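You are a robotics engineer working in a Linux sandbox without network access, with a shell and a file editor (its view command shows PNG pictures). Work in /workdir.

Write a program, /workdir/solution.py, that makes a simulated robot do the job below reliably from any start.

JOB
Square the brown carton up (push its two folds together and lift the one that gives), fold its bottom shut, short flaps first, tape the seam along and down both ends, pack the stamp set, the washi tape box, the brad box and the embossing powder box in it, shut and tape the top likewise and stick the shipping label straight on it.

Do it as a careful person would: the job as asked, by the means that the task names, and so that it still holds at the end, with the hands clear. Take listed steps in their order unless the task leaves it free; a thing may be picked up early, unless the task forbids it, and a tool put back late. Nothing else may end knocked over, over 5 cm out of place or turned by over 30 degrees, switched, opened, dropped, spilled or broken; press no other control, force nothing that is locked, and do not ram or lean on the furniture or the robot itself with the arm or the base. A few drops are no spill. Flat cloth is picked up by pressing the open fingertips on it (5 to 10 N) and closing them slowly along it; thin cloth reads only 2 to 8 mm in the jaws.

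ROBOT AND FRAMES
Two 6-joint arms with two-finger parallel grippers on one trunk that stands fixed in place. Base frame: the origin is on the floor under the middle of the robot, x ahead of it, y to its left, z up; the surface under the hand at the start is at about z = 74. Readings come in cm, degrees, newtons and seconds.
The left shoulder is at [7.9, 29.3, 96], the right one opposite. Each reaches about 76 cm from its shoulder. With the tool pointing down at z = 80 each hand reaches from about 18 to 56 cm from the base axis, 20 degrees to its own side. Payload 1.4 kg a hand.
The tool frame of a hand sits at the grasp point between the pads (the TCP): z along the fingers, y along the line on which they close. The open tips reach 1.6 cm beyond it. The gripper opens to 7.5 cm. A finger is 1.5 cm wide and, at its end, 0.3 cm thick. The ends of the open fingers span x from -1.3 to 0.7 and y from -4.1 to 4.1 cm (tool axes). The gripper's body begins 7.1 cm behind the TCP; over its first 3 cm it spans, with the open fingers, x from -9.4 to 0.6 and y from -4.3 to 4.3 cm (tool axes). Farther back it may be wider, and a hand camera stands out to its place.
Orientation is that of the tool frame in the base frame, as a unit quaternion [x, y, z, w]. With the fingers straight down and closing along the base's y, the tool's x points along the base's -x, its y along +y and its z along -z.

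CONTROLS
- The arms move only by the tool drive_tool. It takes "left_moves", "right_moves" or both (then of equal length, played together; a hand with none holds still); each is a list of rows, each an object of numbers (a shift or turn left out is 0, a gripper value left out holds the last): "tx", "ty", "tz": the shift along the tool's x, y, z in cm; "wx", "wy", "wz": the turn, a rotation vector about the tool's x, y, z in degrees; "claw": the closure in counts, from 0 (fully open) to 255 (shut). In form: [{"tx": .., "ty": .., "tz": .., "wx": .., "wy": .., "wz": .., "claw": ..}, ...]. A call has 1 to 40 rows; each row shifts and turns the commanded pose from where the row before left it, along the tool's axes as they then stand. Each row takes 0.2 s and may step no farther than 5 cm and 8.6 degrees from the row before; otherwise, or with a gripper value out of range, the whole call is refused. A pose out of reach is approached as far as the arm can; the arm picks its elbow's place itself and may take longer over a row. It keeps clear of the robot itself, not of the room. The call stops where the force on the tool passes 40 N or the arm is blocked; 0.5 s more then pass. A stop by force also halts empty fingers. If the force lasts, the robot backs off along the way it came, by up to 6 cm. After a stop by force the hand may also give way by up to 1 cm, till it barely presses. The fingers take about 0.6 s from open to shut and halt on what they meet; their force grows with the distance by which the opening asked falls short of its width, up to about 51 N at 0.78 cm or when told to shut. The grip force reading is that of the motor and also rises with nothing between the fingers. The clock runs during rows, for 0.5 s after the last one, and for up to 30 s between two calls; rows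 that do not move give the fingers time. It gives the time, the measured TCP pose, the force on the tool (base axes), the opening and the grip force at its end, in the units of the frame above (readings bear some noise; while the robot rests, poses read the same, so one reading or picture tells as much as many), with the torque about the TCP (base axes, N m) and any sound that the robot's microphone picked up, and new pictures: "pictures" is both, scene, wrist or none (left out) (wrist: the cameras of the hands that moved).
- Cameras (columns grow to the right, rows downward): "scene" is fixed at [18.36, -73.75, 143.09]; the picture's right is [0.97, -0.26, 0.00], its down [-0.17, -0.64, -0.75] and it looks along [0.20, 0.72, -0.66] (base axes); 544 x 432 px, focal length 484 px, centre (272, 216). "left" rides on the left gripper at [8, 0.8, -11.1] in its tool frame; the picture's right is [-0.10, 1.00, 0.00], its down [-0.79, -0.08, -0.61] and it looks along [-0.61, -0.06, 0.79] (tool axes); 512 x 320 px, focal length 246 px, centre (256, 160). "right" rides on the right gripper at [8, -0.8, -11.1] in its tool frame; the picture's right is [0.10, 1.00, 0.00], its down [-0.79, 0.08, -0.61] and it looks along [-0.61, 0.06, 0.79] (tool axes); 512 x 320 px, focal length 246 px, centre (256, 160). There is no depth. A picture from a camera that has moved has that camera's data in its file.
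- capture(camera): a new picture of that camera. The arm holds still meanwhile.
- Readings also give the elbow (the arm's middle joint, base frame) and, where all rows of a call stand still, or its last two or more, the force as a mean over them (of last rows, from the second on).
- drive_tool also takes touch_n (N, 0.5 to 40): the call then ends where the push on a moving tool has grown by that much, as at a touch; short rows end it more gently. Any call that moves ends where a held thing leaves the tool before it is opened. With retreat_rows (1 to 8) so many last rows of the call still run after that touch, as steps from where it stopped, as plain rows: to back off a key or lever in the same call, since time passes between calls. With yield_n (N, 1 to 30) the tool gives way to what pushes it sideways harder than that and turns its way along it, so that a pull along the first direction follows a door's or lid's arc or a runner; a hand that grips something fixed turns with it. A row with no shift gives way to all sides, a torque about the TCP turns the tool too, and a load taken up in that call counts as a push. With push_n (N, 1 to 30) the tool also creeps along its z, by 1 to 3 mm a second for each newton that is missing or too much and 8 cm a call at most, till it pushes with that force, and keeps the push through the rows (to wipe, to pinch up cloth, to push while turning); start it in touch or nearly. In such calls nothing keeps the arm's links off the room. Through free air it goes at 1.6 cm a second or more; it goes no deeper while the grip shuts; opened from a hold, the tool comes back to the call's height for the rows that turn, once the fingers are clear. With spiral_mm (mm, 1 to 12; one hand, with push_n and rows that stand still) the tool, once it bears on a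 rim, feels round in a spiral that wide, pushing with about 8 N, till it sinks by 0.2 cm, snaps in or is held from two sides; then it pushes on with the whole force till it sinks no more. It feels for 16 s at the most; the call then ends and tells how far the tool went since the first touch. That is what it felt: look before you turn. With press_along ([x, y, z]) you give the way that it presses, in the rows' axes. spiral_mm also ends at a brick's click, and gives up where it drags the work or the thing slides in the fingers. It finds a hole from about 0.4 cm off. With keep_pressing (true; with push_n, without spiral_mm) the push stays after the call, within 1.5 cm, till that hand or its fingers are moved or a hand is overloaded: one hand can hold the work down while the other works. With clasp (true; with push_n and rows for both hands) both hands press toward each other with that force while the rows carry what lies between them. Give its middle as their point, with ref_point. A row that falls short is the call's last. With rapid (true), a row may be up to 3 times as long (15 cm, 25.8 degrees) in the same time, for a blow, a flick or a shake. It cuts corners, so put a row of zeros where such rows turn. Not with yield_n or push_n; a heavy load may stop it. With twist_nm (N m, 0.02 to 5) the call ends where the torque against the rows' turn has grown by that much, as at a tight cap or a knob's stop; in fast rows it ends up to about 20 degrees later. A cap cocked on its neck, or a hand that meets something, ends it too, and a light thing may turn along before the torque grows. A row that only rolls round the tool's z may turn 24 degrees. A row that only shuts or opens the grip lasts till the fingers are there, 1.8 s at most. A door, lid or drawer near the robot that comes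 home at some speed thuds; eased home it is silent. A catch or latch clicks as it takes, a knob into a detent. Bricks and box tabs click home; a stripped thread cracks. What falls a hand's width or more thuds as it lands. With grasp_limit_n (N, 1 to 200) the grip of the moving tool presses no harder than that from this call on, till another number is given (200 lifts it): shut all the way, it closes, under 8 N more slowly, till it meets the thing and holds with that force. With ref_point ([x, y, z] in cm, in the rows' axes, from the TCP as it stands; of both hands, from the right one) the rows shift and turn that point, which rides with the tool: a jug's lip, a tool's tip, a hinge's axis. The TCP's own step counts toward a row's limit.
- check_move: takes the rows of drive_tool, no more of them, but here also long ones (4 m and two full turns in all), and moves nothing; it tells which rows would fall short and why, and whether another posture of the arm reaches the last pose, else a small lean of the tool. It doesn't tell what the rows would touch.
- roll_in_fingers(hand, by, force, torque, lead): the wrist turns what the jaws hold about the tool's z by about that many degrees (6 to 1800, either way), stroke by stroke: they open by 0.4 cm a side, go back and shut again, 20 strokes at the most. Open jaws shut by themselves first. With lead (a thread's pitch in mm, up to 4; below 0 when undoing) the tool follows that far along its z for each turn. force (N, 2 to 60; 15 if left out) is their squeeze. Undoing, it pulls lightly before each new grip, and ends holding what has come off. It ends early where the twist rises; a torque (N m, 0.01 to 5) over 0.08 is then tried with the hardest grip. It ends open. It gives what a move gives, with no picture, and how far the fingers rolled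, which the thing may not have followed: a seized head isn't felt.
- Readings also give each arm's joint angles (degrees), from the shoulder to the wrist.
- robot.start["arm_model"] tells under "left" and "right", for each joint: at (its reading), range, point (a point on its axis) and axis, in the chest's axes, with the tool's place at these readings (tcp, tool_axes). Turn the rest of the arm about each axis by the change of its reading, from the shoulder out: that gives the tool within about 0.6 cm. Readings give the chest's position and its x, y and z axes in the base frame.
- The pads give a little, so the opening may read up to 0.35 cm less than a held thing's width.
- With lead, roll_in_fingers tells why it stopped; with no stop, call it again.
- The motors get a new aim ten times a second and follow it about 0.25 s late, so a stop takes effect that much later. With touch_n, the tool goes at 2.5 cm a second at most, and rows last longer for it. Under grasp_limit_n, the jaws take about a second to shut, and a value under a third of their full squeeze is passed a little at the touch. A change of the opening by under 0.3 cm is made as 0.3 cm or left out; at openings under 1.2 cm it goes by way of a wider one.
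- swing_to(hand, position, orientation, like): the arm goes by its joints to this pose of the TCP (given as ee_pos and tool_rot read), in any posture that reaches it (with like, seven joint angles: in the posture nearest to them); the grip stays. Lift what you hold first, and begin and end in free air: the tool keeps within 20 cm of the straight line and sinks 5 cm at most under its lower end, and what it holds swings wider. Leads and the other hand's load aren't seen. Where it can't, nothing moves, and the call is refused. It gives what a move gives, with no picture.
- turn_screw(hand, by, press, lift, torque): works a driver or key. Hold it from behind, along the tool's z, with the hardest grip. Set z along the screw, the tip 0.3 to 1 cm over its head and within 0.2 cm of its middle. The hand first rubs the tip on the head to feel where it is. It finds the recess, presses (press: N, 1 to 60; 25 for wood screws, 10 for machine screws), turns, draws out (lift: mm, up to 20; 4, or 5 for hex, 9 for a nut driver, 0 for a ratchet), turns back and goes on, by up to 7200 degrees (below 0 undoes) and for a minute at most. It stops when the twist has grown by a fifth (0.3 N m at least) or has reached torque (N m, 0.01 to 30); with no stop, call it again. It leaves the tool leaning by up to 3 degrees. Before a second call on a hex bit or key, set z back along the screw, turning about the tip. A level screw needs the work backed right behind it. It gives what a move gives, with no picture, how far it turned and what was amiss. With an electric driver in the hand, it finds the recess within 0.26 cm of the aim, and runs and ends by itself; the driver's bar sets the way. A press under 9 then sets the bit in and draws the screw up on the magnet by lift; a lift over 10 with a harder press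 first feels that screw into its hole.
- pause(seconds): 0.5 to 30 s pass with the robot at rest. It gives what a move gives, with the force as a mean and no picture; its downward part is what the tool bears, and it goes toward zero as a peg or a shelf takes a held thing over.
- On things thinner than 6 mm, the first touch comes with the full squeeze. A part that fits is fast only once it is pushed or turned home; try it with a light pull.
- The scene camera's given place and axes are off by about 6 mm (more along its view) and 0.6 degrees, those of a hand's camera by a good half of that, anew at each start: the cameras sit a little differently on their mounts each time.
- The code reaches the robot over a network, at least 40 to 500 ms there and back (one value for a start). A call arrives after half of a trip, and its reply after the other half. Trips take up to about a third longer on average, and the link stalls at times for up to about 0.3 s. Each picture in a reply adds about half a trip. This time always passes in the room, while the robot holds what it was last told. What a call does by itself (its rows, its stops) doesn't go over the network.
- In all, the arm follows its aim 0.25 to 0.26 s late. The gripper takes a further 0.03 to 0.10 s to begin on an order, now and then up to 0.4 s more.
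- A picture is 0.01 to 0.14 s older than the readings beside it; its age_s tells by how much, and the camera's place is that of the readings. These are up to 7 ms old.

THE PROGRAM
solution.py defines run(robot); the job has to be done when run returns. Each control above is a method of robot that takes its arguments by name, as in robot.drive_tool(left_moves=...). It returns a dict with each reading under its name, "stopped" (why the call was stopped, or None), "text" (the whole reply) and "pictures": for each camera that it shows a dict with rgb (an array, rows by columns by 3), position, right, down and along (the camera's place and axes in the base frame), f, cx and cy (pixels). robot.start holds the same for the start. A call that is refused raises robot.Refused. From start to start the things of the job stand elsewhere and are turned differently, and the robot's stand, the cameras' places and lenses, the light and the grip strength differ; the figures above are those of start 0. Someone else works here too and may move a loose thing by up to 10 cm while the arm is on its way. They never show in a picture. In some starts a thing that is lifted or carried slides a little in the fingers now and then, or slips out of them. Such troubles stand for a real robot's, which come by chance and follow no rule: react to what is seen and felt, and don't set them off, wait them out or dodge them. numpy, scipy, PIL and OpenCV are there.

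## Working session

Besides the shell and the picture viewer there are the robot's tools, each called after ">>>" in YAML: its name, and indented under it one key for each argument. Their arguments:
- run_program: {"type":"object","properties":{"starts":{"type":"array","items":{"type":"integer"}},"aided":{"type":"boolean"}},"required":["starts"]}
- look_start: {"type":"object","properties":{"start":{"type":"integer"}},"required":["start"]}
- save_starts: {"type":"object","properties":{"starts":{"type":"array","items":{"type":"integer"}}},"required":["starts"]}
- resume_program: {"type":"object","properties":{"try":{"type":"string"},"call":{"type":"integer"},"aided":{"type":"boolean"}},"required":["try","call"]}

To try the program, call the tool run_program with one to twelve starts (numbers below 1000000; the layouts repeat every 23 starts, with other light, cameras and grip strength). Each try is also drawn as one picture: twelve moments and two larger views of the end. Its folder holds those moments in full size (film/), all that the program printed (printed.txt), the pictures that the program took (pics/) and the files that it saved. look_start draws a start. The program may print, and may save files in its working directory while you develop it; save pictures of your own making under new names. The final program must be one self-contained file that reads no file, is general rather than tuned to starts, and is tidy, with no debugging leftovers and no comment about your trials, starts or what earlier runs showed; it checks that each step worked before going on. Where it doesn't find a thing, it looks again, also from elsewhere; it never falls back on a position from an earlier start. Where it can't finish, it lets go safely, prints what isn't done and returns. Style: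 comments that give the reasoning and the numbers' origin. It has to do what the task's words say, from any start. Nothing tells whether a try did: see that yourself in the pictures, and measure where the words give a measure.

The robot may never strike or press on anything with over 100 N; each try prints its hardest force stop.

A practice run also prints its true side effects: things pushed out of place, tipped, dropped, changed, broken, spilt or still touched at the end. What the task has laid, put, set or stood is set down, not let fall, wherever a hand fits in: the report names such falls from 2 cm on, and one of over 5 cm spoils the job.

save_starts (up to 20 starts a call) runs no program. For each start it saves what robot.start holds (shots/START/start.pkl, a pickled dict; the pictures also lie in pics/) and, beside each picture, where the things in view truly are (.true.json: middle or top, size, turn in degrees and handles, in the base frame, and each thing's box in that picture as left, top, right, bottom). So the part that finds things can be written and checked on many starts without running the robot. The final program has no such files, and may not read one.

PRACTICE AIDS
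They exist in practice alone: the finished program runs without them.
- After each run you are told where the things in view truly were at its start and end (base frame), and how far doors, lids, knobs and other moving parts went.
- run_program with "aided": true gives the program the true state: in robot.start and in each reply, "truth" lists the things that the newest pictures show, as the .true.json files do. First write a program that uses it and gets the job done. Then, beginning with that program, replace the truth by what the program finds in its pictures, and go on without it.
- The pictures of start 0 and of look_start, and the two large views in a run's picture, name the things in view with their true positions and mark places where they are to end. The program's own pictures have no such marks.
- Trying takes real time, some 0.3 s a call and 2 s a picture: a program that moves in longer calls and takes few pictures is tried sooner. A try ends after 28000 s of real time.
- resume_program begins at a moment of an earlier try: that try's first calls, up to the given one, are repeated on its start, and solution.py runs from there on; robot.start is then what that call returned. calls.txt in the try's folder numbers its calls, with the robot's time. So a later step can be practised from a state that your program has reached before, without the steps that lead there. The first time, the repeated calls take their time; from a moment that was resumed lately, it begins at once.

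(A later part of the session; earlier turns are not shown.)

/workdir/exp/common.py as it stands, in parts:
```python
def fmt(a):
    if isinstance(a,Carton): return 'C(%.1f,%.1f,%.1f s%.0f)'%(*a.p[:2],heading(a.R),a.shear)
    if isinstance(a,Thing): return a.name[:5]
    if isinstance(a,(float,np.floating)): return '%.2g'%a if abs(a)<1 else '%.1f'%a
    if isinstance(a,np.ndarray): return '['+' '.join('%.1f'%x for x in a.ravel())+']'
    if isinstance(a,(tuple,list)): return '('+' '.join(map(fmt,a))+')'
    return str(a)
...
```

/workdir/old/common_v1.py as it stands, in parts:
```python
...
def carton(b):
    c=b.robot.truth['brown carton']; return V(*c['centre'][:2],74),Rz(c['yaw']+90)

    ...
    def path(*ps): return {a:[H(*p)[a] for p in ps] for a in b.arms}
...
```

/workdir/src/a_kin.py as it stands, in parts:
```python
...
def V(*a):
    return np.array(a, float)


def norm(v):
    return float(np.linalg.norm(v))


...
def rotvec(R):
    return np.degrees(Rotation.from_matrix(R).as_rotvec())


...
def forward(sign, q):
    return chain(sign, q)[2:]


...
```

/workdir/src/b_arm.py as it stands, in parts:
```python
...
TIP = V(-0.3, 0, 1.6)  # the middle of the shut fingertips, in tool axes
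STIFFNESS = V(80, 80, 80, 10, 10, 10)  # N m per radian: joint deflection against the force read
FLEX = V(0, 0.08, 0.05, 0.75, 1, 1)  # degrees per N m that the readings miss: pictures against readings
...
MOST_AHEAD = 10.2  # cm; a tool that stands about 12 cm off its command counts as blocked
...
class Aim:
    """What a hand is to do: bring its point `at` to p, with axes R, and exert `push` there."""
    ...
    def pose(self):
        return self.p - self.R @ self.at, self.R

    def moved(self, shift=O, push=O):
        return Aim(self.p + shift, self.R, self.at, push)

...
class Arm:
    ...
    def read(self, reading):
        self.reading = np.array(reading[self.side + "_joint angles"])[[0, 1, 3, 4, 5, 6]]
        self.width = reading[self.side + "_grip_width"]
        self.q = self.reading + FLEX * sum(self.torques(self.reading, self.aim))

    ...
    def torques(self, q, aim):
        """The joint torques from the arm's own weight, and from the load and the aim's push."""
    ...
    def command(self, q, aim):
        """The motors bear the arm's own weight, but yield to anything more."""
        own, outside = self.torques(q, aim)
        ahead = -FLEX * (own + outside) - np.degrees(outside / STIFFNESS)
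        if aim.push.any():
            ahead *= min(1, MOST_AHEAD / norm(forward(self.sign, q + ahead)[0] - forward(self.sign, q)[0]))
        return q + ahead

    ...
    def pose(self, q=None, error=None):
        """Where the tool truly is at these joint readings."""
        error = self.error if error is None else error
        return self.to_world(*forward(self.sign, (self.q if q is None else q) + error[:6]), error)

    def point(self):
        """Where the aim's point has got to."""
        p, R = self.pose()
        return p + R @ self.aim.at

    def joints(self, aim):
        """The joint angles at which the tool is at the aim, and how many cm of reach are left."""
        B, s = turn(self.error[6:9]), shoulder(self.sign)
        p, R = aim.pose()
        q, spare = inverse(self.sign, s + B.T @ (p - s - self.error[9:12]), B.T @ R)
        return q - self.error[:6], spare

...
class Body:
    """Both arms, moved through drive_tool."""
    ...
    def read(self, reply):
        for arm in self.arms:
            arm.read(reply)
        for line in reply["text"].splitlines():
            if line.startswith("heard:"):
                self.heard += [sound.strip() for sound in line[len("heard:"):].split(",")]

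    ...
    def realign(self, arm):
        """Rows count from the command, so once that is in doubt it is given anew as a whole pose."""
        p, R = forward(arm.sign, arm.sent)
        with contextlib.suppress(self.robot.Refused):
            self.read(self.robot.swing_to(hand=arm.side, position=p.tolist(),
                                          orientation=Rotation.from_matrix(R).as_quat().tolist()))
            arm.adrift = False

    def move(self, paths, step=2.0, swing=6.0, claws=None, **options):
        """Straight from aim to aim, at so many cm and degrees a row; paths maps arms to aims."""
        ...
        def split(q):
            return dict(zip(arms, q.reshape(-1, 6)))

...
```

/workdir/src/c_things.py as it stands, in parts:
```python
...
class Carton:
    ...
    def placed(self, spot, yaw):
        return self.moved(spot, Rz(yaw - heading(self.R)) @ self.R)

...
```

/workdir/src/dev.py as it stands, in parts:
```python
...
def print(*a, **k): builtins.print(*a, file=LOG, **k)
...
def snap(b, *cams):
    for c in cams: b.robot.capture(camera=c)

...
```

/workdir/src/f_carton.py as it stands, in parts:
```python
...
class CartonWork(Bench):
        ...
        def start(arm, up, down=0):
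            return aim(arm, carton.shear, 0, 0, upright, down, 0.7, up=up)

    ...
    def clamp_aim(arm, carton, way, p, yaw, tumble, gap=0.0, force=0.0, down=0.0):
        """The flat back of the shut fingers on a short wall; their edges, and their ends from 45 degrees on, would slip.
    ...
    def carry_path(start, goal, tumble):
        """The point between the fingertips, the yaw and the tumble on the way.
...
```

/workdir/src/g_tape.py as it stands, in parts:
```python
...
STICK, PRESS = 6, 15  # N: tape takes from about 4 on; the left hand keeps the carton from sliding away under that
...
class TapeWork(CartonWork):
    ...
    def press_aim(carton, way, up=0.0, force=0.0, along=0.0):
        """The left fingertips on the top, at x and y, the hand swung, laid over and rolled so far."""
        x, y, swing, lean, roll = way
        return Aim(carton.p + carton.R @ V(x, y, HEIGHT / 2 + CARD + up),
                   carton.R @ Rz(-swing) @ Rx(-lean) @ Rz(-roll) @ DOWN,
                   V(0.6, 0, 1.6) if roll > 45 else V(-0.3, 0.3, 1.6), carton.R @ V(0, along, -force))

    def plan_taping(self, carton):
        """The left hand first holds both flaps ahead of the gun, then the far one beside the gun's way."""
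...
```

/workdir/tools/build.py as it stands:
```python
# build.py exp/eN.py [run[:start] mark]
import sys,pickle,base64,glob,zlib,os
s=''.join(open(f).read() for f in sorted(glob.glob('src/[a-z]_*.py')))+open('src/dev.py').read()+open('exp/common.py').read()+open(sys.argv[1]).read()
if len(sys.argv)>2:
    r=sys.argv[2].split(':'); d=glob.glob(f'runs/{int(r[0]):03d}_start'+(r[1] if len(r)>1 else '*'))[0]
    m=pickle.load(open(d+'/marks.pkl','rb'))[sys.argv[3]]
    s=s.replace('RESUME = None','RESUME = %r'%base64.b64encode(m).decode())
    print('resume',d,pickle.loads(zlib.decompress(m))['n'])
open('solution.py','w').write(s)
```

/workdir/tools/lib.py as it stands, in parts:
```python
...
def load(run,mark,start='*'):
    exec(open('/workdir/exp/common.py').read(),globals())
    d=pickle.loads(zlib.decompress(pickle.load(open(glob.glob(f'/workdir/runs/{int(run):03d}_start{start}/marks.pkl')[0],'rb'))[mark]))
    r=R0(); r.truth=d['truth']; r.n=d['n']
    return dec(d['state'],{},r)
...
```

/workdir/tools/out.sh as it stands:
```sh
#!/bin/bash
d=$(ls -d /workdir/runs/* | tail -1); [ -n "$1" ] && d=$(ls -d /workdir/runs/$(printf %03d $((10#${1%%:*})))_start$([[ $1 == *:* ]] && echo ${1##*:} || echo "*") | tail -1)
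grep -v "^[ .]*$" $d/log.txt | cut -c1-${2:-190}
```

```bash
cd /workdir && cat > /tmp/far.py <<'E'
import glob,re
for d in sorted(glob.glob('runs/1[012]?_start*')):
    if int(d[5:8]) not in (100,101,107,111,121): continue
    L=[l for l in open(d+'/log.txt') if re.match(r'#\d+ (roll|press|heard|watch)',l)]
    for i,l in enumerate(L):
        if ' heard ' in l:
            P=lambda l:[float(x) for x in re.search(r'\[(.*?)\]',l)[1].split()]
            j=max(k for k in range(i) if 'roll (9.5' in L[k]); pr=max(k for k in range(i) if 'press' in L[k]); w=max(k for k in range(i) if 'watch' in L[k])
            a,b,c=P(L[i-2]),P(L[i-1]),P(L[i+1])
            print(d[5:],re.search(r'true\((.*?)\)',L[w])[1],'at9.5',P(L[j])[1:],'n',i-j,'wall',a[1:],'dy',round(b[1]-a[1],1),round(c[1]-a[1],1),'z',b[2],c[2],'press',P(L[pr]))
E
python /tmp/far.py
```

```text
107_start1 44.4,-18.2,85.9,33.8 at9.5 [11.3, -1.1] n 4 wall [11.5, -3.8] dy -5.0 -5.2 z -2.1 -3.6 press [-0.2, 0.2, -0.0]
107_start1 42.5,-21.9,79.0,34.0 at9.5 [10.0, 1.5] n 4 wall [11.8, -1.1] dy -1.3 -1.3 z -2.9 -5.2 press [-0.1, 0.0, 0.4]
107_start4 46.8,-17.6,85.9,35.8 at9.5 [11.5, -0.6] n 5 wall [11.7, -3.7] dy -1.0 -1.0 z -3.4 -5.3 press [-0.2, -0.0, 0.0]
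107_start4 48.1,-18.0,85.9,41.2 at9.5 [11.3, -1.6] n 5 wall [11.5, -4.7] dy -1.0 -1.0 z -3.3 -5.1 press [-0.3, -0.1, 0.3]
107_start6 41.6,-17.8,85.9,35.4 at9.5 [9.8, 1.3] n 5 wall [12.1, -1.6] dy -0.9 -0.9 z -3.0 -5.5 press [-0.2, 0.1, -0.0]
107_start7 43.6,-17.8,85.9,35.2 at9.5 [11.3, -0.6] n 4 wall [11.5, -3.4] dy -1.0 -1.0 z -3.3 -5.3 press [0.0, 0.2, 0.2]
107_start7 43.9,-21.4,79.0,32.1 at9.5 [11.9, -0.9] n 4 wall [11.3, -3.7] dy -0.4 -0.4 z -3.8 -5.7 press [0.2, 0.1, 0.3]
111_start10 43.3,-17.9,85.9,34.8 at9.5 [12.5, -1.7] n 5 wall [11.1, -4.6] dy -0.9 -0.9 z -3.5 -5.3 press [-0.2, -0.0, 0.5]
111_start10 41.3,-21.6,79.0,34.0 at9.5 [9.5, 1.8] n 6 wall [11.8, -1.5] dy -0.3 -0.3 z -3.3 -5.7 press [-0.0, -0.2, 0.7]
111_start11 43.0,-18.0,85.9,36.2 at9.5 [12.0, -1.1] n 5 wall [11.4, -4.2] dy -1.0 -1.0 z -3.3 -5.4 press [0.0, -0.1, 0.4]
111_start11 43.0,-21.9,79.0,32.8 at9.5 [11.6, -0.6] n 4 wall [11.3, -3.6] dy -0.8 -0.7 z -4.0 -5.7 press [0.2, -0.1, 0.5]
111_start16 43.8,-18.1,85.9,35.4 at9.5 [9.8, 1.2] n 5 wall [11.8, -1.7] dy -1.1 -1.1 z -2.8 -5.1 press [0.1, 0.1, 0.3]
111_start17 43.0,-18.2,85.9,35.4 at9.5 [10.0, 1.8] n 5 wall [12.2, -1.0] dy -0.5 -0.5 z -3.3 -5.6 press [0.1, -0.1, 0.1]
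111_start17 43.1,-21.8,79.0,33.6 at9.5 [9.7, 1.7] n 6 wall [12.0, -1.3] dy 0.2 0.2 z -3.3 -5.7 press [0.0, -0.1, 0.4]
111_start19 44.0,-18.2,85.9,34.4 at9.5 [9.5, 1.8] n 6 wall [11.8, -1.2] dy -5.4 -5.6 z -0.6 -2.9 press [-0.1, -0.0, 0.1]
111_start19 44.3,-18.1,85.9,34.0 at9.5 [12.4, -0.5] n 6 wall [8.6, -3.7] dy -5.2 -5.2 z -1.2 -3.2 press [-0.6, 0.8, -0.5]
111_start19 44.2,-18.3,85.9,34.4 at9.5 [12.0, -1.7] n 4 wall [11.4, -4.6] dy -1.1 -1.1 z -3.5 -5.3 press [-0.2, -0.0, 0.2]
111_start19 42.1,-21.9,79.0,32.8 at9.5 [11.9, -0.9] n 4 wall [11.6, -3.8] dy -1.2 -1.1 z -3.3 -5.0 press [-0.2, 0.3, 0.3]
111_start9 45.1,-18.2,85.9,32.0 at9.5 [10.0, 1.3] n 6 wall [12.3, -1.3] dy -0.5 -0.5 z -3.3 -5.6 press [-0.2, -0.2, 0.3]
121_start20 45.2,-18.4,85.9,32.4 at9.5 [11.4, -0.9] n 4 wall [11.3, -4.0] dy -1.3 -1.3 z -3.7 -5.6 press [-0.9, 0.4, 0.1]
121_start20 42.9,-22.6,79.0,34.2 at9.5 [11.6, -0.1] n 4 wall [11.5, -3.2] dy -1.8 -1.8 z -3.4 -5.0 press [-1.0, 0.1, 0.2]
121_start21 44.6,-17.6,85.9,34.6 at9.5 [11.7, -0.5] n 4 wall [11.8, -3.3] dy -0.4 -0.4 z -3.5 -5.6 press [-0.3, 0.4, 0.4]
121_start22 44.1,-17.9,85.9,34.0 at9.5 [12.1, -1.9] n 4 wall [11.0, -4.8] dy -0.6 -0.5 z -3.7 -5.6 press [-0.6, 0.5, 0.3]
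121_start23 43.5,-17.6,85.9,34.6 at9.5 [11.3, -0.1] n 4 wall [11.6, -2.7] dy -0.5 -0.5 z -3.0 -5.4 press [-0.7, 0.4, 0.4]
121_start23 41.4,-21.6,79.0,33.4 at9.5 [9.5, 1.5] n 6 wall [11.8, -1.5] dy -0.4 -0.5 z -3.3 -5.6 press [-0.7, 0.3, 0.7]
121_start26 44.6,-18.2,85.9,33.6 at9.5 [12.3, -2.0] n 5 wall [11.0, -4.9] dy -5.6 -5.5 z -1.2 -3.3 press [-0.8, 0.5, -0.2]
121_start27 47.1,-21.3,85.9,35.4 at9.5 [9.6, 1.4] n 4 wall [11.2, -3.0] dy -0.6 -0.6 z -4.8 -7.0 press [-0.8, 0.7, 0.4]
121_start27 47.8,-20.1,79.0,33.6 at9.5 [11.7, -1.0] n 4 wall [11.3, -3.7] dy -4.4 -4.5 z -2.1 -4.0 press [-0.9, 0.5, 0.4]
121_start29 41.4,-17.7,85.9,36.2 at9.5 [11.4, -0.2] n 4 wall [11.7, -3.0] dy -0.8 -0.7 z -3.1 -5.5 press [-0.7, 0.5, 0.2]
121_start32 44.5,-18.6,85.9,34.0 at9.5 [10.1, 1.4] n 6 wall [12.0, -1.6] dy -0.8 -0.9 z -3.1 -5.3 press [-0.6, 0.6, 0.4]
121_start32 45.5,-19.2,85.9,37.2 at9.5 [11.6, -0.6] n 5 wall [11.8, -3.5] dy -1.0 -1.0 z -3.6 -5.2 press [-0.6, 0.4, 0.4]
121_start32 42.6,-22.1,79.0,32.0 at9.5 [11.7, 0.1] n 4 wall [12.1, -2.6] dy 0.5 0.5 z -3.5 -5.7 press [-0.7, 0.6, 0.5]
121_start35 42.8,-18.1,85.9,35.6 at9.5 [10.7, 0.6] n 5 wall [11.5, -2.6] dy -1.3 -1.2 z -2.8 -5.1 press [-0.6, 0.4, 0.2]
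121_start35 42.9,-22.1,79.0,31.3 at9.5 [9.8, 1.2] n 6 wall [11.5, -1.7] dy -0.3 -0.3 z -3.2 -5.7 press [-0.7, 0.7, 0.2]
121_start36 46.0,-17.9,85.9,41.0 at9.5 [11.4, -0.0] n 5 wall [11.7, -3.1] dy -0.1 0.0 z -3.1 -5.5 press [-0.6, 0.8, 0.0]
121_start36 44.1,-23.5,79.0,33.6 at9.5 [10.6, 0.9] n 5 wall [11.8, -2.2] dy 0.1 0.1 z -3.0 -5.5 press [-0.5, 1.0, 0.1]
121_start38 44.9,-17.9,85.9,35.0 at9.5 [11.7, -1.3] n 4 wall [11.4, -4.0] dy -5.4 -5.4 z -1.1 -3.1 press [-0.6, 0.4, 0.5]
```

```bash
cd /workdir; cat > /tmp/pf.py <<'E'
exec(open('/workdir/tools/lib.py').read()); print=builtins.print
import re
for run,st in [(121,s) for s in (20,21,22,23,26,27,29,32,35,36,38)]+[(111,19),(107,1)]:
    L=open(glob.glob(f'/workdir/runs/{run}_start{st}/log.txt')[0]).read().split('\n')
    for mark in ('shut1','shut2'):
        try: b=load(run,mark,st)
        except KeyError: continue
        i=[k for k,l in enumerate(L) if 'MARK '+mark in l][0]
        g=[k for k in range(i,len(L)) if re.match(r'#\d+ gun',L[k])]
        if not g: continue
        w=[l for l in L[i:g[0]] if ' watch ' in l][-1]; x,y,a=map(float,re.search(r'C\((.*?) s',w)[1].split(','))
        c=b.carton.placed((x,y),a); b.carton=c; b.gun.p=None
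        ways,r=b.plan_taping(c)
        if not ways: print(run,st,mark,None); continue
        out=[]
        for way,al in zip(ways,(0,2.5)):
            aim=b.press_aim(c,way,0,PRESS,al); arm=b.left; q=arm.joints(aim)[0]
            own,outside=arm.torques(q,aim); ahead=-FLEX*(own+outside)-np.degrees(outside/STIFFNESS)
            full=norm(forward(1,q+ahead)[0]-forward(1,q)[0]); cmd=arm.command(q,aim)
            out.append('%s F%.1f lag%.1f rot%.0f %s'%(way,PRESS*min(1,MOST_AHEAD/full),norm(forward(1,cmd)[0]-forward(1,q)[0]),norm(rotvec(forward(1,cmd)[1].T@forward(1,q)[1])),np.round(cmd-q).astype(int)))
        print(run,st,mark,'%.1f'%r,*out)
E
python /tmp/pf.py
```

```text
121 20 shut1 2.0 (0, 6, 0, 40, 90) F13.1 lag10.3 rot19 [ 0  5  4 10  1  0] (5.6, 6, 50, 77, 90) F14.0 lag10.2 rot21 [ 0  5  4 10 10  1]
121 20 shut2 1.9 (0, 6, 0, 40, 90) F12.3 lag10.3 rot17 [ 0  5  3 10  0  0] (5.6, 6, 40, 77, 90) F11.6 lag10.2 rot21 [ 0  5  3 12  4  0]
121 21 shut1 2.4 (0, 6, 0, 40, 90) F13.4 lag10.3 rot19 [ 0  5  4 10  1  0] (5.6, 8.5, 50, 77, 90) F14.4 lag10.2 rot21 [ 0  5  4  9 11  1]
121 21 shut2 1.0 (0, 6, 0, 40, 90) F12.5 lag10.3 rot18 [ 0  5  3 10  0  0] (5.6, 6, 40, 77, 90) F11.5 lag10.2 rot20 [ 0  5  3 12  4  0]
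121 22 shut1 2.3 (0, 6, 0, 40, 90) F13.7 lag10.3 rot19 [ 0  5  4 10  1  0] (5.6, 6, 40, 77, 90) F12.9 lag10.2 rot21 [ 0  5  4 12  6  0]
121 22 shut2 1.5 (0, 6, 0, 40, 90) F12.8 lag10.3 rot18 [ 0  5  3 10  0  0] (5.6, 6, 40, 77, 90) F11.0 lag10.3 rot20 [ 0  4  3 13  3  0]
121 23 shut1 3.2 (0, 6, 0, 40, 90) F13.5 lag10.3 rot19 [ 0  5  4 11  1  0] (5.6, 8.5, 40, 77, 90) F13.7 lag10.2 rot22 [ 0  5  4 12  6  0]
121 23 shut2 1.4 (0, 6, 0, 40, 90) F12.6 lag10.3 rot18 [ 0  5  3 10  0  0] (5.6, 6, 40, 77, 90) F11.7 lag10.2 rot20 [ 0  5  3 12  4  0]
121 26 shut1 3.2 (0, 6, 0, 40, 90) F13.4 lag10.3 rot19 [ 0  5  4 10  1  0] (5.6, 8.5, 40, 77, 90) F13.8 lag10.2 rot22 [ 0  5  4 12  7  0]
121 27 shut1 1.9 (0, 6, 0, 48, 90) F10.7 lag10.4 rot18 [ 0  4  3 10  0  0] (5.6, 8.5, 40, 77, 90) F11.9 lag10.2 rot20 [ 0  5  3 11  5  0]
121 27 shut2 1.8 (0, 6, 0, 40, 90) F12.1 lag10.3 rot17 [0 5 3 9 1 0] (5.6, 8.5, 50, 77, 90) F13.3 lag10.2 rot20 [ 0  5  3  9 10  1]
121 29 shut1 1.7 (0, 6, 0, 40, 90) F13.7 lag10.3 rot19 [ 0  5  4 11  0  0] (5.6, 6, 40, 77, 90) F12.9 lag10.2 rot22 [ 0  5  4 13  5  0]
121 32 shut1 2.9 (0, 6, 0, 40, 90) F13.1 lag10.3 rot19 [ 0  5  4 10  0  0] (5.6, 6, 40, 77, 90) F12.6 lag10.2 rot22 [ 0  5  4 12  5  0]
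121 32 shut2 1.2 (0, 6, 0, 40, 90) F12.3 lag10.3 rot18 [ 0  5  3 10  0  0] (5.6, 6, 40, 77, 90) F12.0 lag10.2 rot21 [ 0  5  3 12  4  0]
121 35 shut1 1.4 (0, 6, 0, 40, 90) F13.3 lag10.3 rot19 [ 0  5  4 11  0  0] (5.6, 6, 40, 77, 90) F12.7 lag10.2 rot22 [ 0  5  4 13  4  0]
121 35 shut2 1.2 (0, 6, 0, 40, 90) F12.3 lag10.3 rot18 [ 0  5  3 10  0  0] (5.6, 6, 40, 77, 90) F11.8 lag10.2 rot21 [ 0  5  3 12  4  0]
121 36 shut1 2.2 (0, 6, 0, 40, 90) F13.0 lag10.3 rot18 [ 0  5  4 10  0  0] (5.6, 6, 60, 77, 90) F14.1 lag10.2 rot21 [ 0  5  4  8 11  1]
121 36 shut2 1.5 (0, 6, 0, 40, 90) F12.0 lag10.3 rot17 [0 5 3 9 0 0] (5.6, 6, 50, 77, 90) F12.4 lag10.2 rot20 [ 0  5  3 11  6  0]
121 38 shut1 3.2 (0, 6, 0, 40, 90) F13.2 lag10.3 rot19 [ 0  5  4 10  1  0] (5.6, 8.5, 40, 77, 90) F13.4 lag10.2 rot22 [ 0  5  4 12  6  0]
111 19 shut1 2.6 (0, 6, 0, 40, 90) F13.4 lag10.3 rot19 [ 0  5  4 10  1  0] (5.6, 8.5, 40, 77, 90) F13.9 lag10.2 rot22 [ 0  5  4 12  7  0]
111 19 shut2 1.3 (0, 6, 0, 40, 90) F12.5 lag10.3 rot18 [ 0  5  3 10  0  0] (5.6, 6, 40, 77, 90) F11.9 lag10.2 rot21 [ 0  5  3 12  4  0]
107 1 shut1 2.1 (0, 6, 0, 40, 90) F13.2 lag10.3 rot19 [ 0  5  4 10  1  0] (5.6, 8.5, 40, 77, 90) F13.4 lag10.2 rot22 [ 0  5  4 12  6  0]
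107 1 shut2 1.0 (0, 6, 0, 40, 90) F12.4 lag10.3 rot18 [ 0  5  3 10  0  0] (5.6, 6, 30, 77, 90) F10.2 lag10.3 rot20 [ 0  4  3 13  2  0]
```

```bash
cd /workdir && cat > exp/p3.py <<'E'
def begin(spy):
    b=Body(spy); b.done=0; return b
def main(b):
    global MOST_AHEAD
    arm=b.left; MOST_AHEAD=99
    p,R=arm.pose(); top=Aim(p+R@TIP-3.3*Z,R)
    def lag():
        P,Q=forward(1,arm.sent); p,R=forward(1,arm.reading); return 'lag %.1f rot %.1f'%(norm(P-p),norm(rotvec(Q.T@R)))+' '+fmt(arm.sent-arm.reading)
    for mode in ('still','wiggle','ramp'):
        b.move({arm:top},step=.8)
        for F in (5,7,9,10,11,12,13,14,15,16,17):
            try:
                if mode=='ramp': b.move({arm:top})
                b.move({arm:top.moved(O,-F*Z)}); s=lag()
                if mode=='still': b.move({arm:[top.moved(O,-F*Z)]*15})
                if mode=='wiggle': b.move({arm:[top.moved(O,V(0,.2*(k%4),-F)) for k in range(15)]})
                print(mode,F,s,lag(),b.robot.last['left_contact_force'])
            except Stopped as e:
                print(mode,F,'STOP',e); break
E
python tools/build.py exp/p3.py
```

```text
(no output)
```

>>> resume_program:
  try: "121_start22"
  call: 846
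  aided: true

```text
start 22: the program ran to its end; ended at 1682 s after 21 calls; force stops 0; side effects: order washi broken; order box front top is still touched; tape gun is still touched; picture: runs/122_start22/film.png
truly, at the start (base frame, cm): stamp set middle [40.0, 11.8, 75.5], turned 0.0 degrees; brown carton inside top [43.3, -5.8, 81.3], turned -90.0 degrees; washi tape box middle [35.9, 20.0, 75.9], turned -108.0 degrees; brad box middle [67.2, 3.9, 75.2], turned 111.0 degrees; embossing powder box middle [55.2, 14.2, 75.7], turned -73.0 degrees; shipping label middle [66.0, 16.2, 81.5], turned -90.0 degrees; brown carton back bottom flap middle [39.1, -19.7, 75.1], turned to 0.0 degrees (shut 90.0, open 0.0); brown carton front bottom flap middle [39.1, -5.8, 74.2], turned to 0.0 degrees (shut 90.0, open 0.0); brown carton left bottom flap middle [39.5, -2.7, 74.8], turned to 0.0 degrees (shut 90.0, open 0.0); brown carton right bottom flap middle [39.5, -22.8, 74.4], turned to -0.0 degrees (shut 90.0, open 0.0); brown carton back wall middle [47.5, -19.7, 75.1], turned to 178.0 degrees (shut 90.0, open 0.0); brown carton left wall middle [47.5, -2.7, 74.8], turned to 2.0 degrees (shut 90.0, open 0.0); brown carton right wall middle [47.5, -22.8, 74.4], turned to 2.0 degrees (shut 90.0, open 0.0); brown carton back top flap middle [55.9, -19.7, 75.1], turned to 0.0 degrees (shut 90.0, open 0.0); brown carton front top flap middle [55.9, -5.8, 74.2], turned to 0.0 degrees (shut 90.0, open 0.0); brown carton left top flap middle [55.5, -2.7, 74.8], turned to 0.0 degrees (shut 90.0, open 0.0)
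truly, at the end (base frame, cm): stamp set middle [50.5, -22.1, 76.2], turned -50.0 degrees; washi tape box middle [41.4, -21.0, 76.5], turned 113.0 degrees; brad box middle [46.5, -26.4, 75.9], turned 132.0 degrees; embossing powder box middle [45.5, -16.6, 76.3], turned -50.0 degrees; shipping label middle [66.0, 16.2, 81.5], turned -90.0 degrees; brown carton left top flap middle [39.1, -15.3, 83.1], turned to 95.2 degrees (shut 90.0, open 0.0); brown carton front top flap middle [46.4, -17.9, 83.8], turned to 90.3 degrees (shut 90.0, open 0.0); red tape gun middle [49.1, -26.4, 98.3], turned 134.0 degrees; brown carton back top flap middle [40.8, -22.5, 83.8], turned to 90.3 degrees (shut 90.0, open 0.0); brown carton right top flap middle [48.1, -25.1, 83.4], turned to 90.2 degrees (shut 90.0, open 0.0); brown carton back wall middle [38.1, -24.9, 79.0], turned to 88.7 degrees (shut 90.0, open 0.0); brown carton right wall middle [50.4, -27.8, 79.0], turned to 91.3 degrees (shut 90.0, open 0.0); label feeder middle [68.6, 16.3, 77.7], turned -90.0 degrees; carton leaflet middle [81.9, -12.7, 87.3], turned -90.0 degrees
truly, parts that move: brown carton back bottom flap turns from 90 (shut) to 0 (open) degrees: 0 at the start, -2.3 to 90.6 on the way, 90 at the end; brown carton front bottom flap turns from 90 (shut) to 0 (open) degrees: 0 at the start, -2.9 to 90.8 on the way, 90 at the end; brown carton left bottom flap turns from 90 (shut) to 0 (open) degrees: 0 at the start, 0 to 157.4 on the way, 89.7 at the end; brown carton right bottom flap turns from 90 (shut) to 0 (open) degrees: -0 at the start, -0 to 163.8 on the way, 89.7 at the end; brown carton back wall turns from 90 (shut) to 0 (open) degrees: 178 at the start, 45 to 178 on the way, 88.7 at the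 end; brown carton left wall turns from 90 (shut) to 0 (open) degrees: 2 at the start, 2 to 135 on the way, 91.3 at the end; brown carton right wall turns from 90 (shut) to 0 (open) degrees: 2 at the start, 2 to 135 on the way, 91.3 at the end; brown carton back top flap turns from 90 (shut) to 0 (open) degrees: 0 at the start, 0 to 90.6 on the way, 90.3 at the end
```

```bash
cd /workdir && tools/out.sh "" 220
```

```text
still 5 lag 5.0 rot 10.9 [0.1 1.9 1.5 6.7 2.6 0.6] lag 5.0 rot 10.8 [0.1 1.9 1.5 6.7 2.6 0.5] [-0.5, 0.8, 7.8]
still 7 lag 6.8 rot 14.2 [0.1 2.6 2.1 8.6 3.2 0.6] lag 6.8 rot 14.3 [0.1 2.6 2.1 8.7 3.2 0.6] [-0.5, -0.1, 10.0]
still 9 lag 8.5 rot 17.6 [0.1 3.3 2.6 10.5 4.1 0.7] lag 8.5 rot 17.6 [0.1 3.3 2.6 10.6 4.1 0.7] [0.1, 1.1, 11.7]
   >>#8 ['heard: rip', 'stopped in row 1 (left hand): the arm was blocked (hand on something outside); the commanded pose is now the measured one']
still 10 STOP stopped in row 1 (left hand): the arm was blocked (hand on something outside); the commanded pose is now the measured one
wiggle 5 lag 4.9 rot 8.9 [0.1 2.8 1.1 4.9 1.1 0.1] lag 5.0 rot 8.9 [-0.0 2.8 1.1 5.0 1.1 -0.1] [-0.8, -0.4, 7.2]
wiggle 7 lag 6.7 rot 11.9 [0.2 3.6 1.5 6.8 1.8 -0.2] lag 6.7 rot 12.1 [-0.1 3.6 1.4 7.4 1.7 -0.5] [-0.9, -0.2, 10.8]
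   >>#14 ['stopped in row 2 (left hand): the arm was blocked (hand on something outside); the commanded pose is now the measured one']
wiggle 9 STOP stopped in row 2 (left hand): the arm was blocked (hand on something outside); the commanded pose is now the measured one
ramp 5 lag 5.0 rot 8.8 [-0.0 2.8 1.2 4.7 1.1 0.1] lag 5.0 rot 8.8 [-0.0 2.8 1.2 4.7 1.1 0.1] [0.5, -0.5, 7.2]
ramp 7 lag 6.6 rot 11.9 [0.1 3.6 1.7 6.3 2.0 0.1] lag 6.6 rot 11.9 [0.1 3.6 1.7 6.3 2.0 0.1] [0.5, -0.4, 9.5]
   >>#21 ['stopped in row 6 (left hand): the arm was blocked (hand on something outside); the commanded pose is now the measured one']
ramp 9 STOP stopped in row 6 (left hand): the arm was blocked (hand on something outside); the commanded pose is now the measured one
```

```bash
cd /workdir && cat > exp/p3.py <<'E'
def begin(spy):
    b=Body(spy); b.done=0; return b
def main(b):
    global MOST_AHEAD
    arm=b.left; MOST_AHEAD=99
    p,R=arm.pose(); top=Aim(p+R@TIP-3.3*Z,R)
    def lag():
        P,Q=forward(1,arm.sent); p,R=forward(1,arm.reading); return 'lag %.1f rot %.1f'%(norm(P-p),norm(rotvec(Q.T@R)))+' '+fmt(arm.sent-arm.reading)+' err '+fmt(arm.point()-top.p)+fmt(rotvec(arm.pose()[1]@top.R.T))
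    def up():
        b.move({arm:top.moved(3*Z)},step=.8); b.realign(arm); b.move({arm:top},step=.8)
    for Fs in ([12],[14],[12,12.5,13],[6,12],[9,12],[8,9,10,11,12],[16],[20]):
        up()
        for F in Fs:
            try:
                b.move({arm:top.moved(O,-F*Z)})
                print(Fs,F,lag(),b.robot.last['left_contact_force'],b.robot.last['left_wrist_torque'])
            except Stopped as e:
                print(Fs,F,'STOP',str(e)[:20],fmt(V(*b.robot.last['left_contact_force']))); break
        if Fs==[12]: snap(b,'scene','left','right')
E
python tools/build.py exp/p3.py
```

```text
(no output)
```

>>> resume_program:
  try: "121_start22"
  call: 846
  aided: true

```text
start 22: the program ran to its end; ended at 1698 s after 40 calls; force stops 0; side effects: order washi broken; order box front top is still touched; tape gun is still touched; picture: runs/123_start22/film.png
truly, at the start (base frame, cm): stamp set middle [40.0, 11.8, 75.5], turned 0.0 degrees; brown carton inside top [43.3, -5.8, 81.3], turned -90.0 degrees; washi tape box middle [35.9, 20.0, 75.9], turned -108.0 degrees; brad box middle [67.2, 3.9, 75.2], turned 111.0 degrees; embossing powder box middle [55.2, 14.2, 75.7], turned -73.0 degrees; shipping label middle [66.0, 16.2, 81.5], turned -90.0 degrees; brown carton back bottom flap middle [39.1, -19.7, 75.1], turned to 0.0 degrees (shut 90.0, open 0.0); brown carton front bottom flap middle [39.1, -5.8, 74.2], turned to 0.0 degrees (shut 90.0, open 0.0); brown carton left bottom flap middle [39.5, -2.7, 74.8], turned to 0.0 degrees (shut 90.0, open 0.0); brown carton right bottom flap middle [39.5, -22.8, 74.4], turned to -0.0 degrees (shut 90.0, open 0.0); brown carton back wall middle [47.5, -19.7, 75.1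], turned to 178.0 degrees (shut 90.0, open 0.0); brown carton left wall middle [47.5, -2.7, 74.8], turned to 2.0 degrees (shut 90.0, open 0.0); brown carton right wall middle [47.5, -22.8, 74.4], turned to 2.0 degrees (shut 90.0, open 0.0); brown carton back top flap middle [55.9, -19.7, 75.1], turned to 0.0 degrees (shut 90.0, open 0.0); brown carton front top flap middle [55.9, -5.8, 74.2], turned to 0.0 degrees (shut 90.0, open 0.0); brown carton left top flap middle [55.5, -2.7, 74.8], turned to 0.0 degrees (shut 90.0, open 0.0)
truly, at the end (base frame, cm): brown carton middle [49.1, -15.5, 79.0], turned -48.0 degrees; brown carton left top flap middle [39.1, -15.3, 83.1], turned to 95.2 degrees (shut 90.0, open 0.0); brown carton front top flap middle [46.4, -17.9, 83.8], turned to 90.3 degrees (shut 90.0, open 0.0); red tape gun middle [48.0, -26.0, 97.7], turned 138.0 degrees; brown carton left wall middle [36.8, -12.6, 79.0], turned to 91.3 degrees (shut 90.0, open 0.0); brown carton back top flap middle [40.8, -22.5, 83.8], turned to 90.1 degrees (shut 90.0, open 0.0); brown carton right top flap middle [48.1, -25.1, 83.4], turned to 90.0 degrees (shut 90.0, open 0.0); brown carton back wall middle [38.1, -24.9, 79.0], turned to 88.7 degrees (shut 90.0, open 0.0); brown carton right wall middle [50.4, -27.8, 79.0], turned to 91.3 degrees (shut 90.0, open 0.0); carton leaflet middle [81.9, -12.7, 87.3], turned -90.0 degrees; label feeder middle [68.6, 16.3, 77.7], turned -90.0 degrees
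truly, parts that move: brown carton back bottom flap turns from 90 (shut) to 0 (open) degrees: 0 at the start, 0 to 0 on the way, 0 at the end; brown carton front bottom flap turns from 90 (shut) to 0 (open) degrees: 0 at the start, 0 to 0 on the way, 0 at the end; brown carton left bottom flap turns from 90 (shut) to 0 (open) degrees: 0 at the start, 0 to 0 on the way, 0 at the end; brown carton right bottom flap turns from 90 (shut) to 0 (open) degrees: -0 at the start, -0 to -0 on the way, -0 at the end; brown carton back wall turns from 90 (shut) to 0 (open) degrees: 178 at the start, 88.7 to 178 on the way, 88.7 at the end; brown carton left wall turns from 90 (shut) to 0 (open) degrees: 2 at the start, 2 to 91.3 on the way, 91.3 at the end; brown carton right wall turns from 90 (shut) to 0 (open) degrees: 2 at the start, 2 to 91.3 on the way, 91.3 at the end; brown carton back top flap turns from 90 (shut) to 0 (open) degrees: 0 at the start, 0 to 90.5 on the way, 90.1 at the end
```

```bash
cd /workdir && tools/out.sh "" 220 | grep -v ">>#"; tail -3 runs/123_start22/printed.txt | cut -c1-300
```

```text
[12] 12 STOP stopped in row 8 (le [0.2 -0.2 -0.2]
[14] 14 STOP stopped in row 10 (l [0.8 -0.8 -0.5]
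[12, 12.5, 13] 12 STOP stopped in row 8 (le [0.3 -0.5 0.0]
[6, 12] 6 lag 6.0 rot 10.9 [-0.1 2.8 2.0 6.1 1.8 -0.1] err [0.3 0.0 -0.0][0.1 -0.6 0.6] [-0.8, -0.3, 8.3] [-0.11, -0.02, 0.03]
[6, 12] 12 STOP stopped in row 4 (le [-0.6 -0.6 -0.8]
[9, 12] 9 lag 8.6 rot 16.0 [-0.0 4.0 2.6 8.8 3.1 0.2] err [0.3 -0.0 0.1][-0.0 -1.1 0.3] [0.6, 0.7, 10.7] [-0.12, 0.01, 0.01]
[9, 12] 12 STOP stopped in row 2 (le [1.0 -0.5 -0.9]
[8, 9, 10, 11, 12] 8 lag 7.7 rot 13.8 [-0.1 4.0 2.3 7.1 2.5 0.2] err [0.2 0.1 0.1][0.4 -0.3 0.6] [-1.3, 0.8, 8.9] [-0.1, -0.01, 0.03]
[8, 9, 10, 11, 12] 9 lag 8.6 rot 15.7 [-0.1 4.3 2.5 8.5 3.0 0.0] err [0.2 0.0 0.2][0.1 -0.6 0.6] [0.9, -0.5, 10.8] [-0.11, -0.01, 0.01]
[8, 9, 10, 11, 12] 10 lag 9.4 rot 17.1 [-0.0 4.7 2.8 9.3 3.3 0.1] err [0.3 0.1 0.1][0.2 -0.5 0.7] [-0.9, 0.4, 11.8] [-0.16, -0.02, 0.0]
[8, 9, 10, 11, 12] 11 STOP stopped in row 1 (le [0.5 0.2 -0.5]
[16] 16 STOP stopped in row 11 (l [-0.4 -0.1 0.5]
[20] 20 STOP stopped in row 14 (l [-1.5 1.0 0.4]
```

```bash
cd /workdir && tools/out.sh 121:27 170 | grep -A9 "^#485 \|^#955 " ; cat > /tmp/c27.py <<'E'
exec(open('/workdir/tools/lib.py').read()); print=builtins.print
for mark,goal,ways in (('over',((46,-26),15),((38,15),(38,30))),('restored',((46,-14),25),((38,15),(24,60)))):
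    b=load(121,mark,27); start=b.carton; g=start.placed(*goal); path=b.carry_path(start,g,0)
    for arm,way in zip(b.arms,ways):
        for key in (path[0],path[4]):
            aim=b.clamp_aim(arm,start,way,*key,0,7); q=arm.joints(aim)[0]; cmd=arm.command(q,aim)
            print(mark,arm.side,'%.1f'%norm(forward(arm.sign,cmd)[0]-forward(arm.sign,q)[0]),'%.1f'%norm(rotvec(forward(arm.sign,cmd)[1].T@forward(arm.sign,q)[1])),np.round(cmd-q,1),np.round(q))
E
python /tmp/c27.py; sed -n '/def clamp_aim/,/def carry_path/p' src/f_carton.py
```

```text
#485 clamp 20.6 ((38 15) (38 30)) [0.1 -0.1 0.3] [0.1 0.1 -1.3] 
   >>#486 ['stopped in row 13 (left hand): the arm was blocked (hand on something outside); the commanded pose is now the measured one']
Trying again: stopped in row 13 (left hand): the arm was blocked (hand on something outside); the commanded pose is now the measured one
#497 watch C(46.3,-26.0,13.6 s90) 0.44 [0.0 0.0 0.0 0.0] true(46.1,-25.9,79.0,12.5) s89 b:93/96/90/90 t:-1/1/0/1
#501 check C(46.3,-26.0,12.8 s90) 0.35 1.0 
#512 watch C(46.5,-25.8,14.2 s90) 0.41 [0.0 -26.0 0.0 -26.0] true(46.3,-25.8,79.0,13.0) s89 b:92/96/90/90 t:-24/-25/0/1
#512 flaps [0.0 -27.0 0.0 -24.0] true(46.3,-25.8,79.0,13.0) s89 b:92/96/90/90 t:-24/-25/0/1
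   real 82 s cpu 20 MARK spread 512 t 1065.4
#515 relay stamp [49.8 0.2 -84.6] 18 8 (left ((-15 0 0) 3.0) ([48.3 -1.5 -30.0] 0)) 3.9 
#518 confirm stamp [0.1 -0.1 0.5] 0.98 
--
#955 clamp 20.9 ((38 15) (24 60)) [-0.1 0.3 0.1] [0.0 0.2 -0.5] 
   >>#956 ['stopped in row 13 (left hand): the arm was blocked (hand on something outside); the commanded pose is now the measured one']
Trying again: stopped in row 13 (left hand): the arm was blocked (hand on something outside); the commanded pose is now the measured one
#967 watch C(45.2,-14.3,22.2 s90) 0.35 [90.0 96.0 90.0 87.0] true(45.5,-13.9,79.0,22.5) s89 b:90/90/90/90 t:94/90/90/90
#982 peeled 0.03 
#985 label [-0.5 0.1 -2.9] 0.58 1 
#989 check C(45.3,-14.1,23.2 s90) 0.31 1 
#1005 watch C(45.3,-14.3,22.6 s90) 0.46 [90.0 96.0 90.0 87.0] true(45.5,-13.8,79.0,22.3) s89 b:90/90/90/90 t:94/90/90/90
#1007 label [-1.6 -0.4 0.1] 0.99 1 
   real 72 s cpu 12 MARK labelled 1007 t 1993.3
over left 5.4 9.5 [ 2.2 -1.3 -1.1 -5.5 -4.9  1.7] [30. 61. 64. 20. 66. 33.]
over left 6.7 12.2 [ 1.1 -1.5 -1.8 -8.6 -2.5  1.7] [47. 50. 84.  4. 84. 57.]
over right 4.1 8.4 [ 2.4 -0.4  0.3  2.4 -6.9  1.7] [-13.  51.  85.  27.  44. -17.]
over right 4.2 9.7 [ 2.  -0.1  0.9  6.2 -5.3  1.7] [-23.  56.  71.  59.  42. -50.]
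restored left 7.6 14.0 [-0.  -1.6 -2.1 -9.8  0.2  1.7] [ 51.  50.  87.   3. 102.  79.]
restored left 6.6 12.4 [ 0.8 -1.3 -2.  -8.8 -2.2  1.7] [ 39.  33. 116. -11.  85.  59.]
restored right 4.3 11.3 [ 1.9  0.1  1.2  7.3 -4.1  1.9] [-19.  62.  68.  41.  26. -64.]
restored right 4.6 11.1 [ 2.1  0.   1.   4.  -7.5  1.9] [ -9.  37. 122. -22.  38. -24.]
    def clamp_aim(arm, carton, way, p, yaw, tumble, gap=0.0, force=0.0, down=0.0):
        """The flat back of the shut fingers on a short wall; their edges, and their ends from 45 degrees on, would slip.

        Two pushes that are not in line shear an open tube, so they are set off to open it rather than close it.
        """
        lean, pitch = way
        G = Rz(yaw)
        axes = G @ Ry(tumble) @ Rz(-heading(carton.R)) @ carton.R
        R = turn(min(carton.shear - 87, 0) * axes[:, 2]) @ G @ Ry(min(tumble, WRIST_TURN) - pitch) @ Rx(-arm.sign * lean) @ DOWN
        return Aim(p + arm.sign * axes @ V(-0.4 * carton.is_tube(), END + gap, 0), R, V(0, -0.3 * arm.sign, 1.6),
                   -arm.sign * force * G[:, 1] - down * Z)

    @staticmethod
    def carry_path(start, goal, tumble):
```

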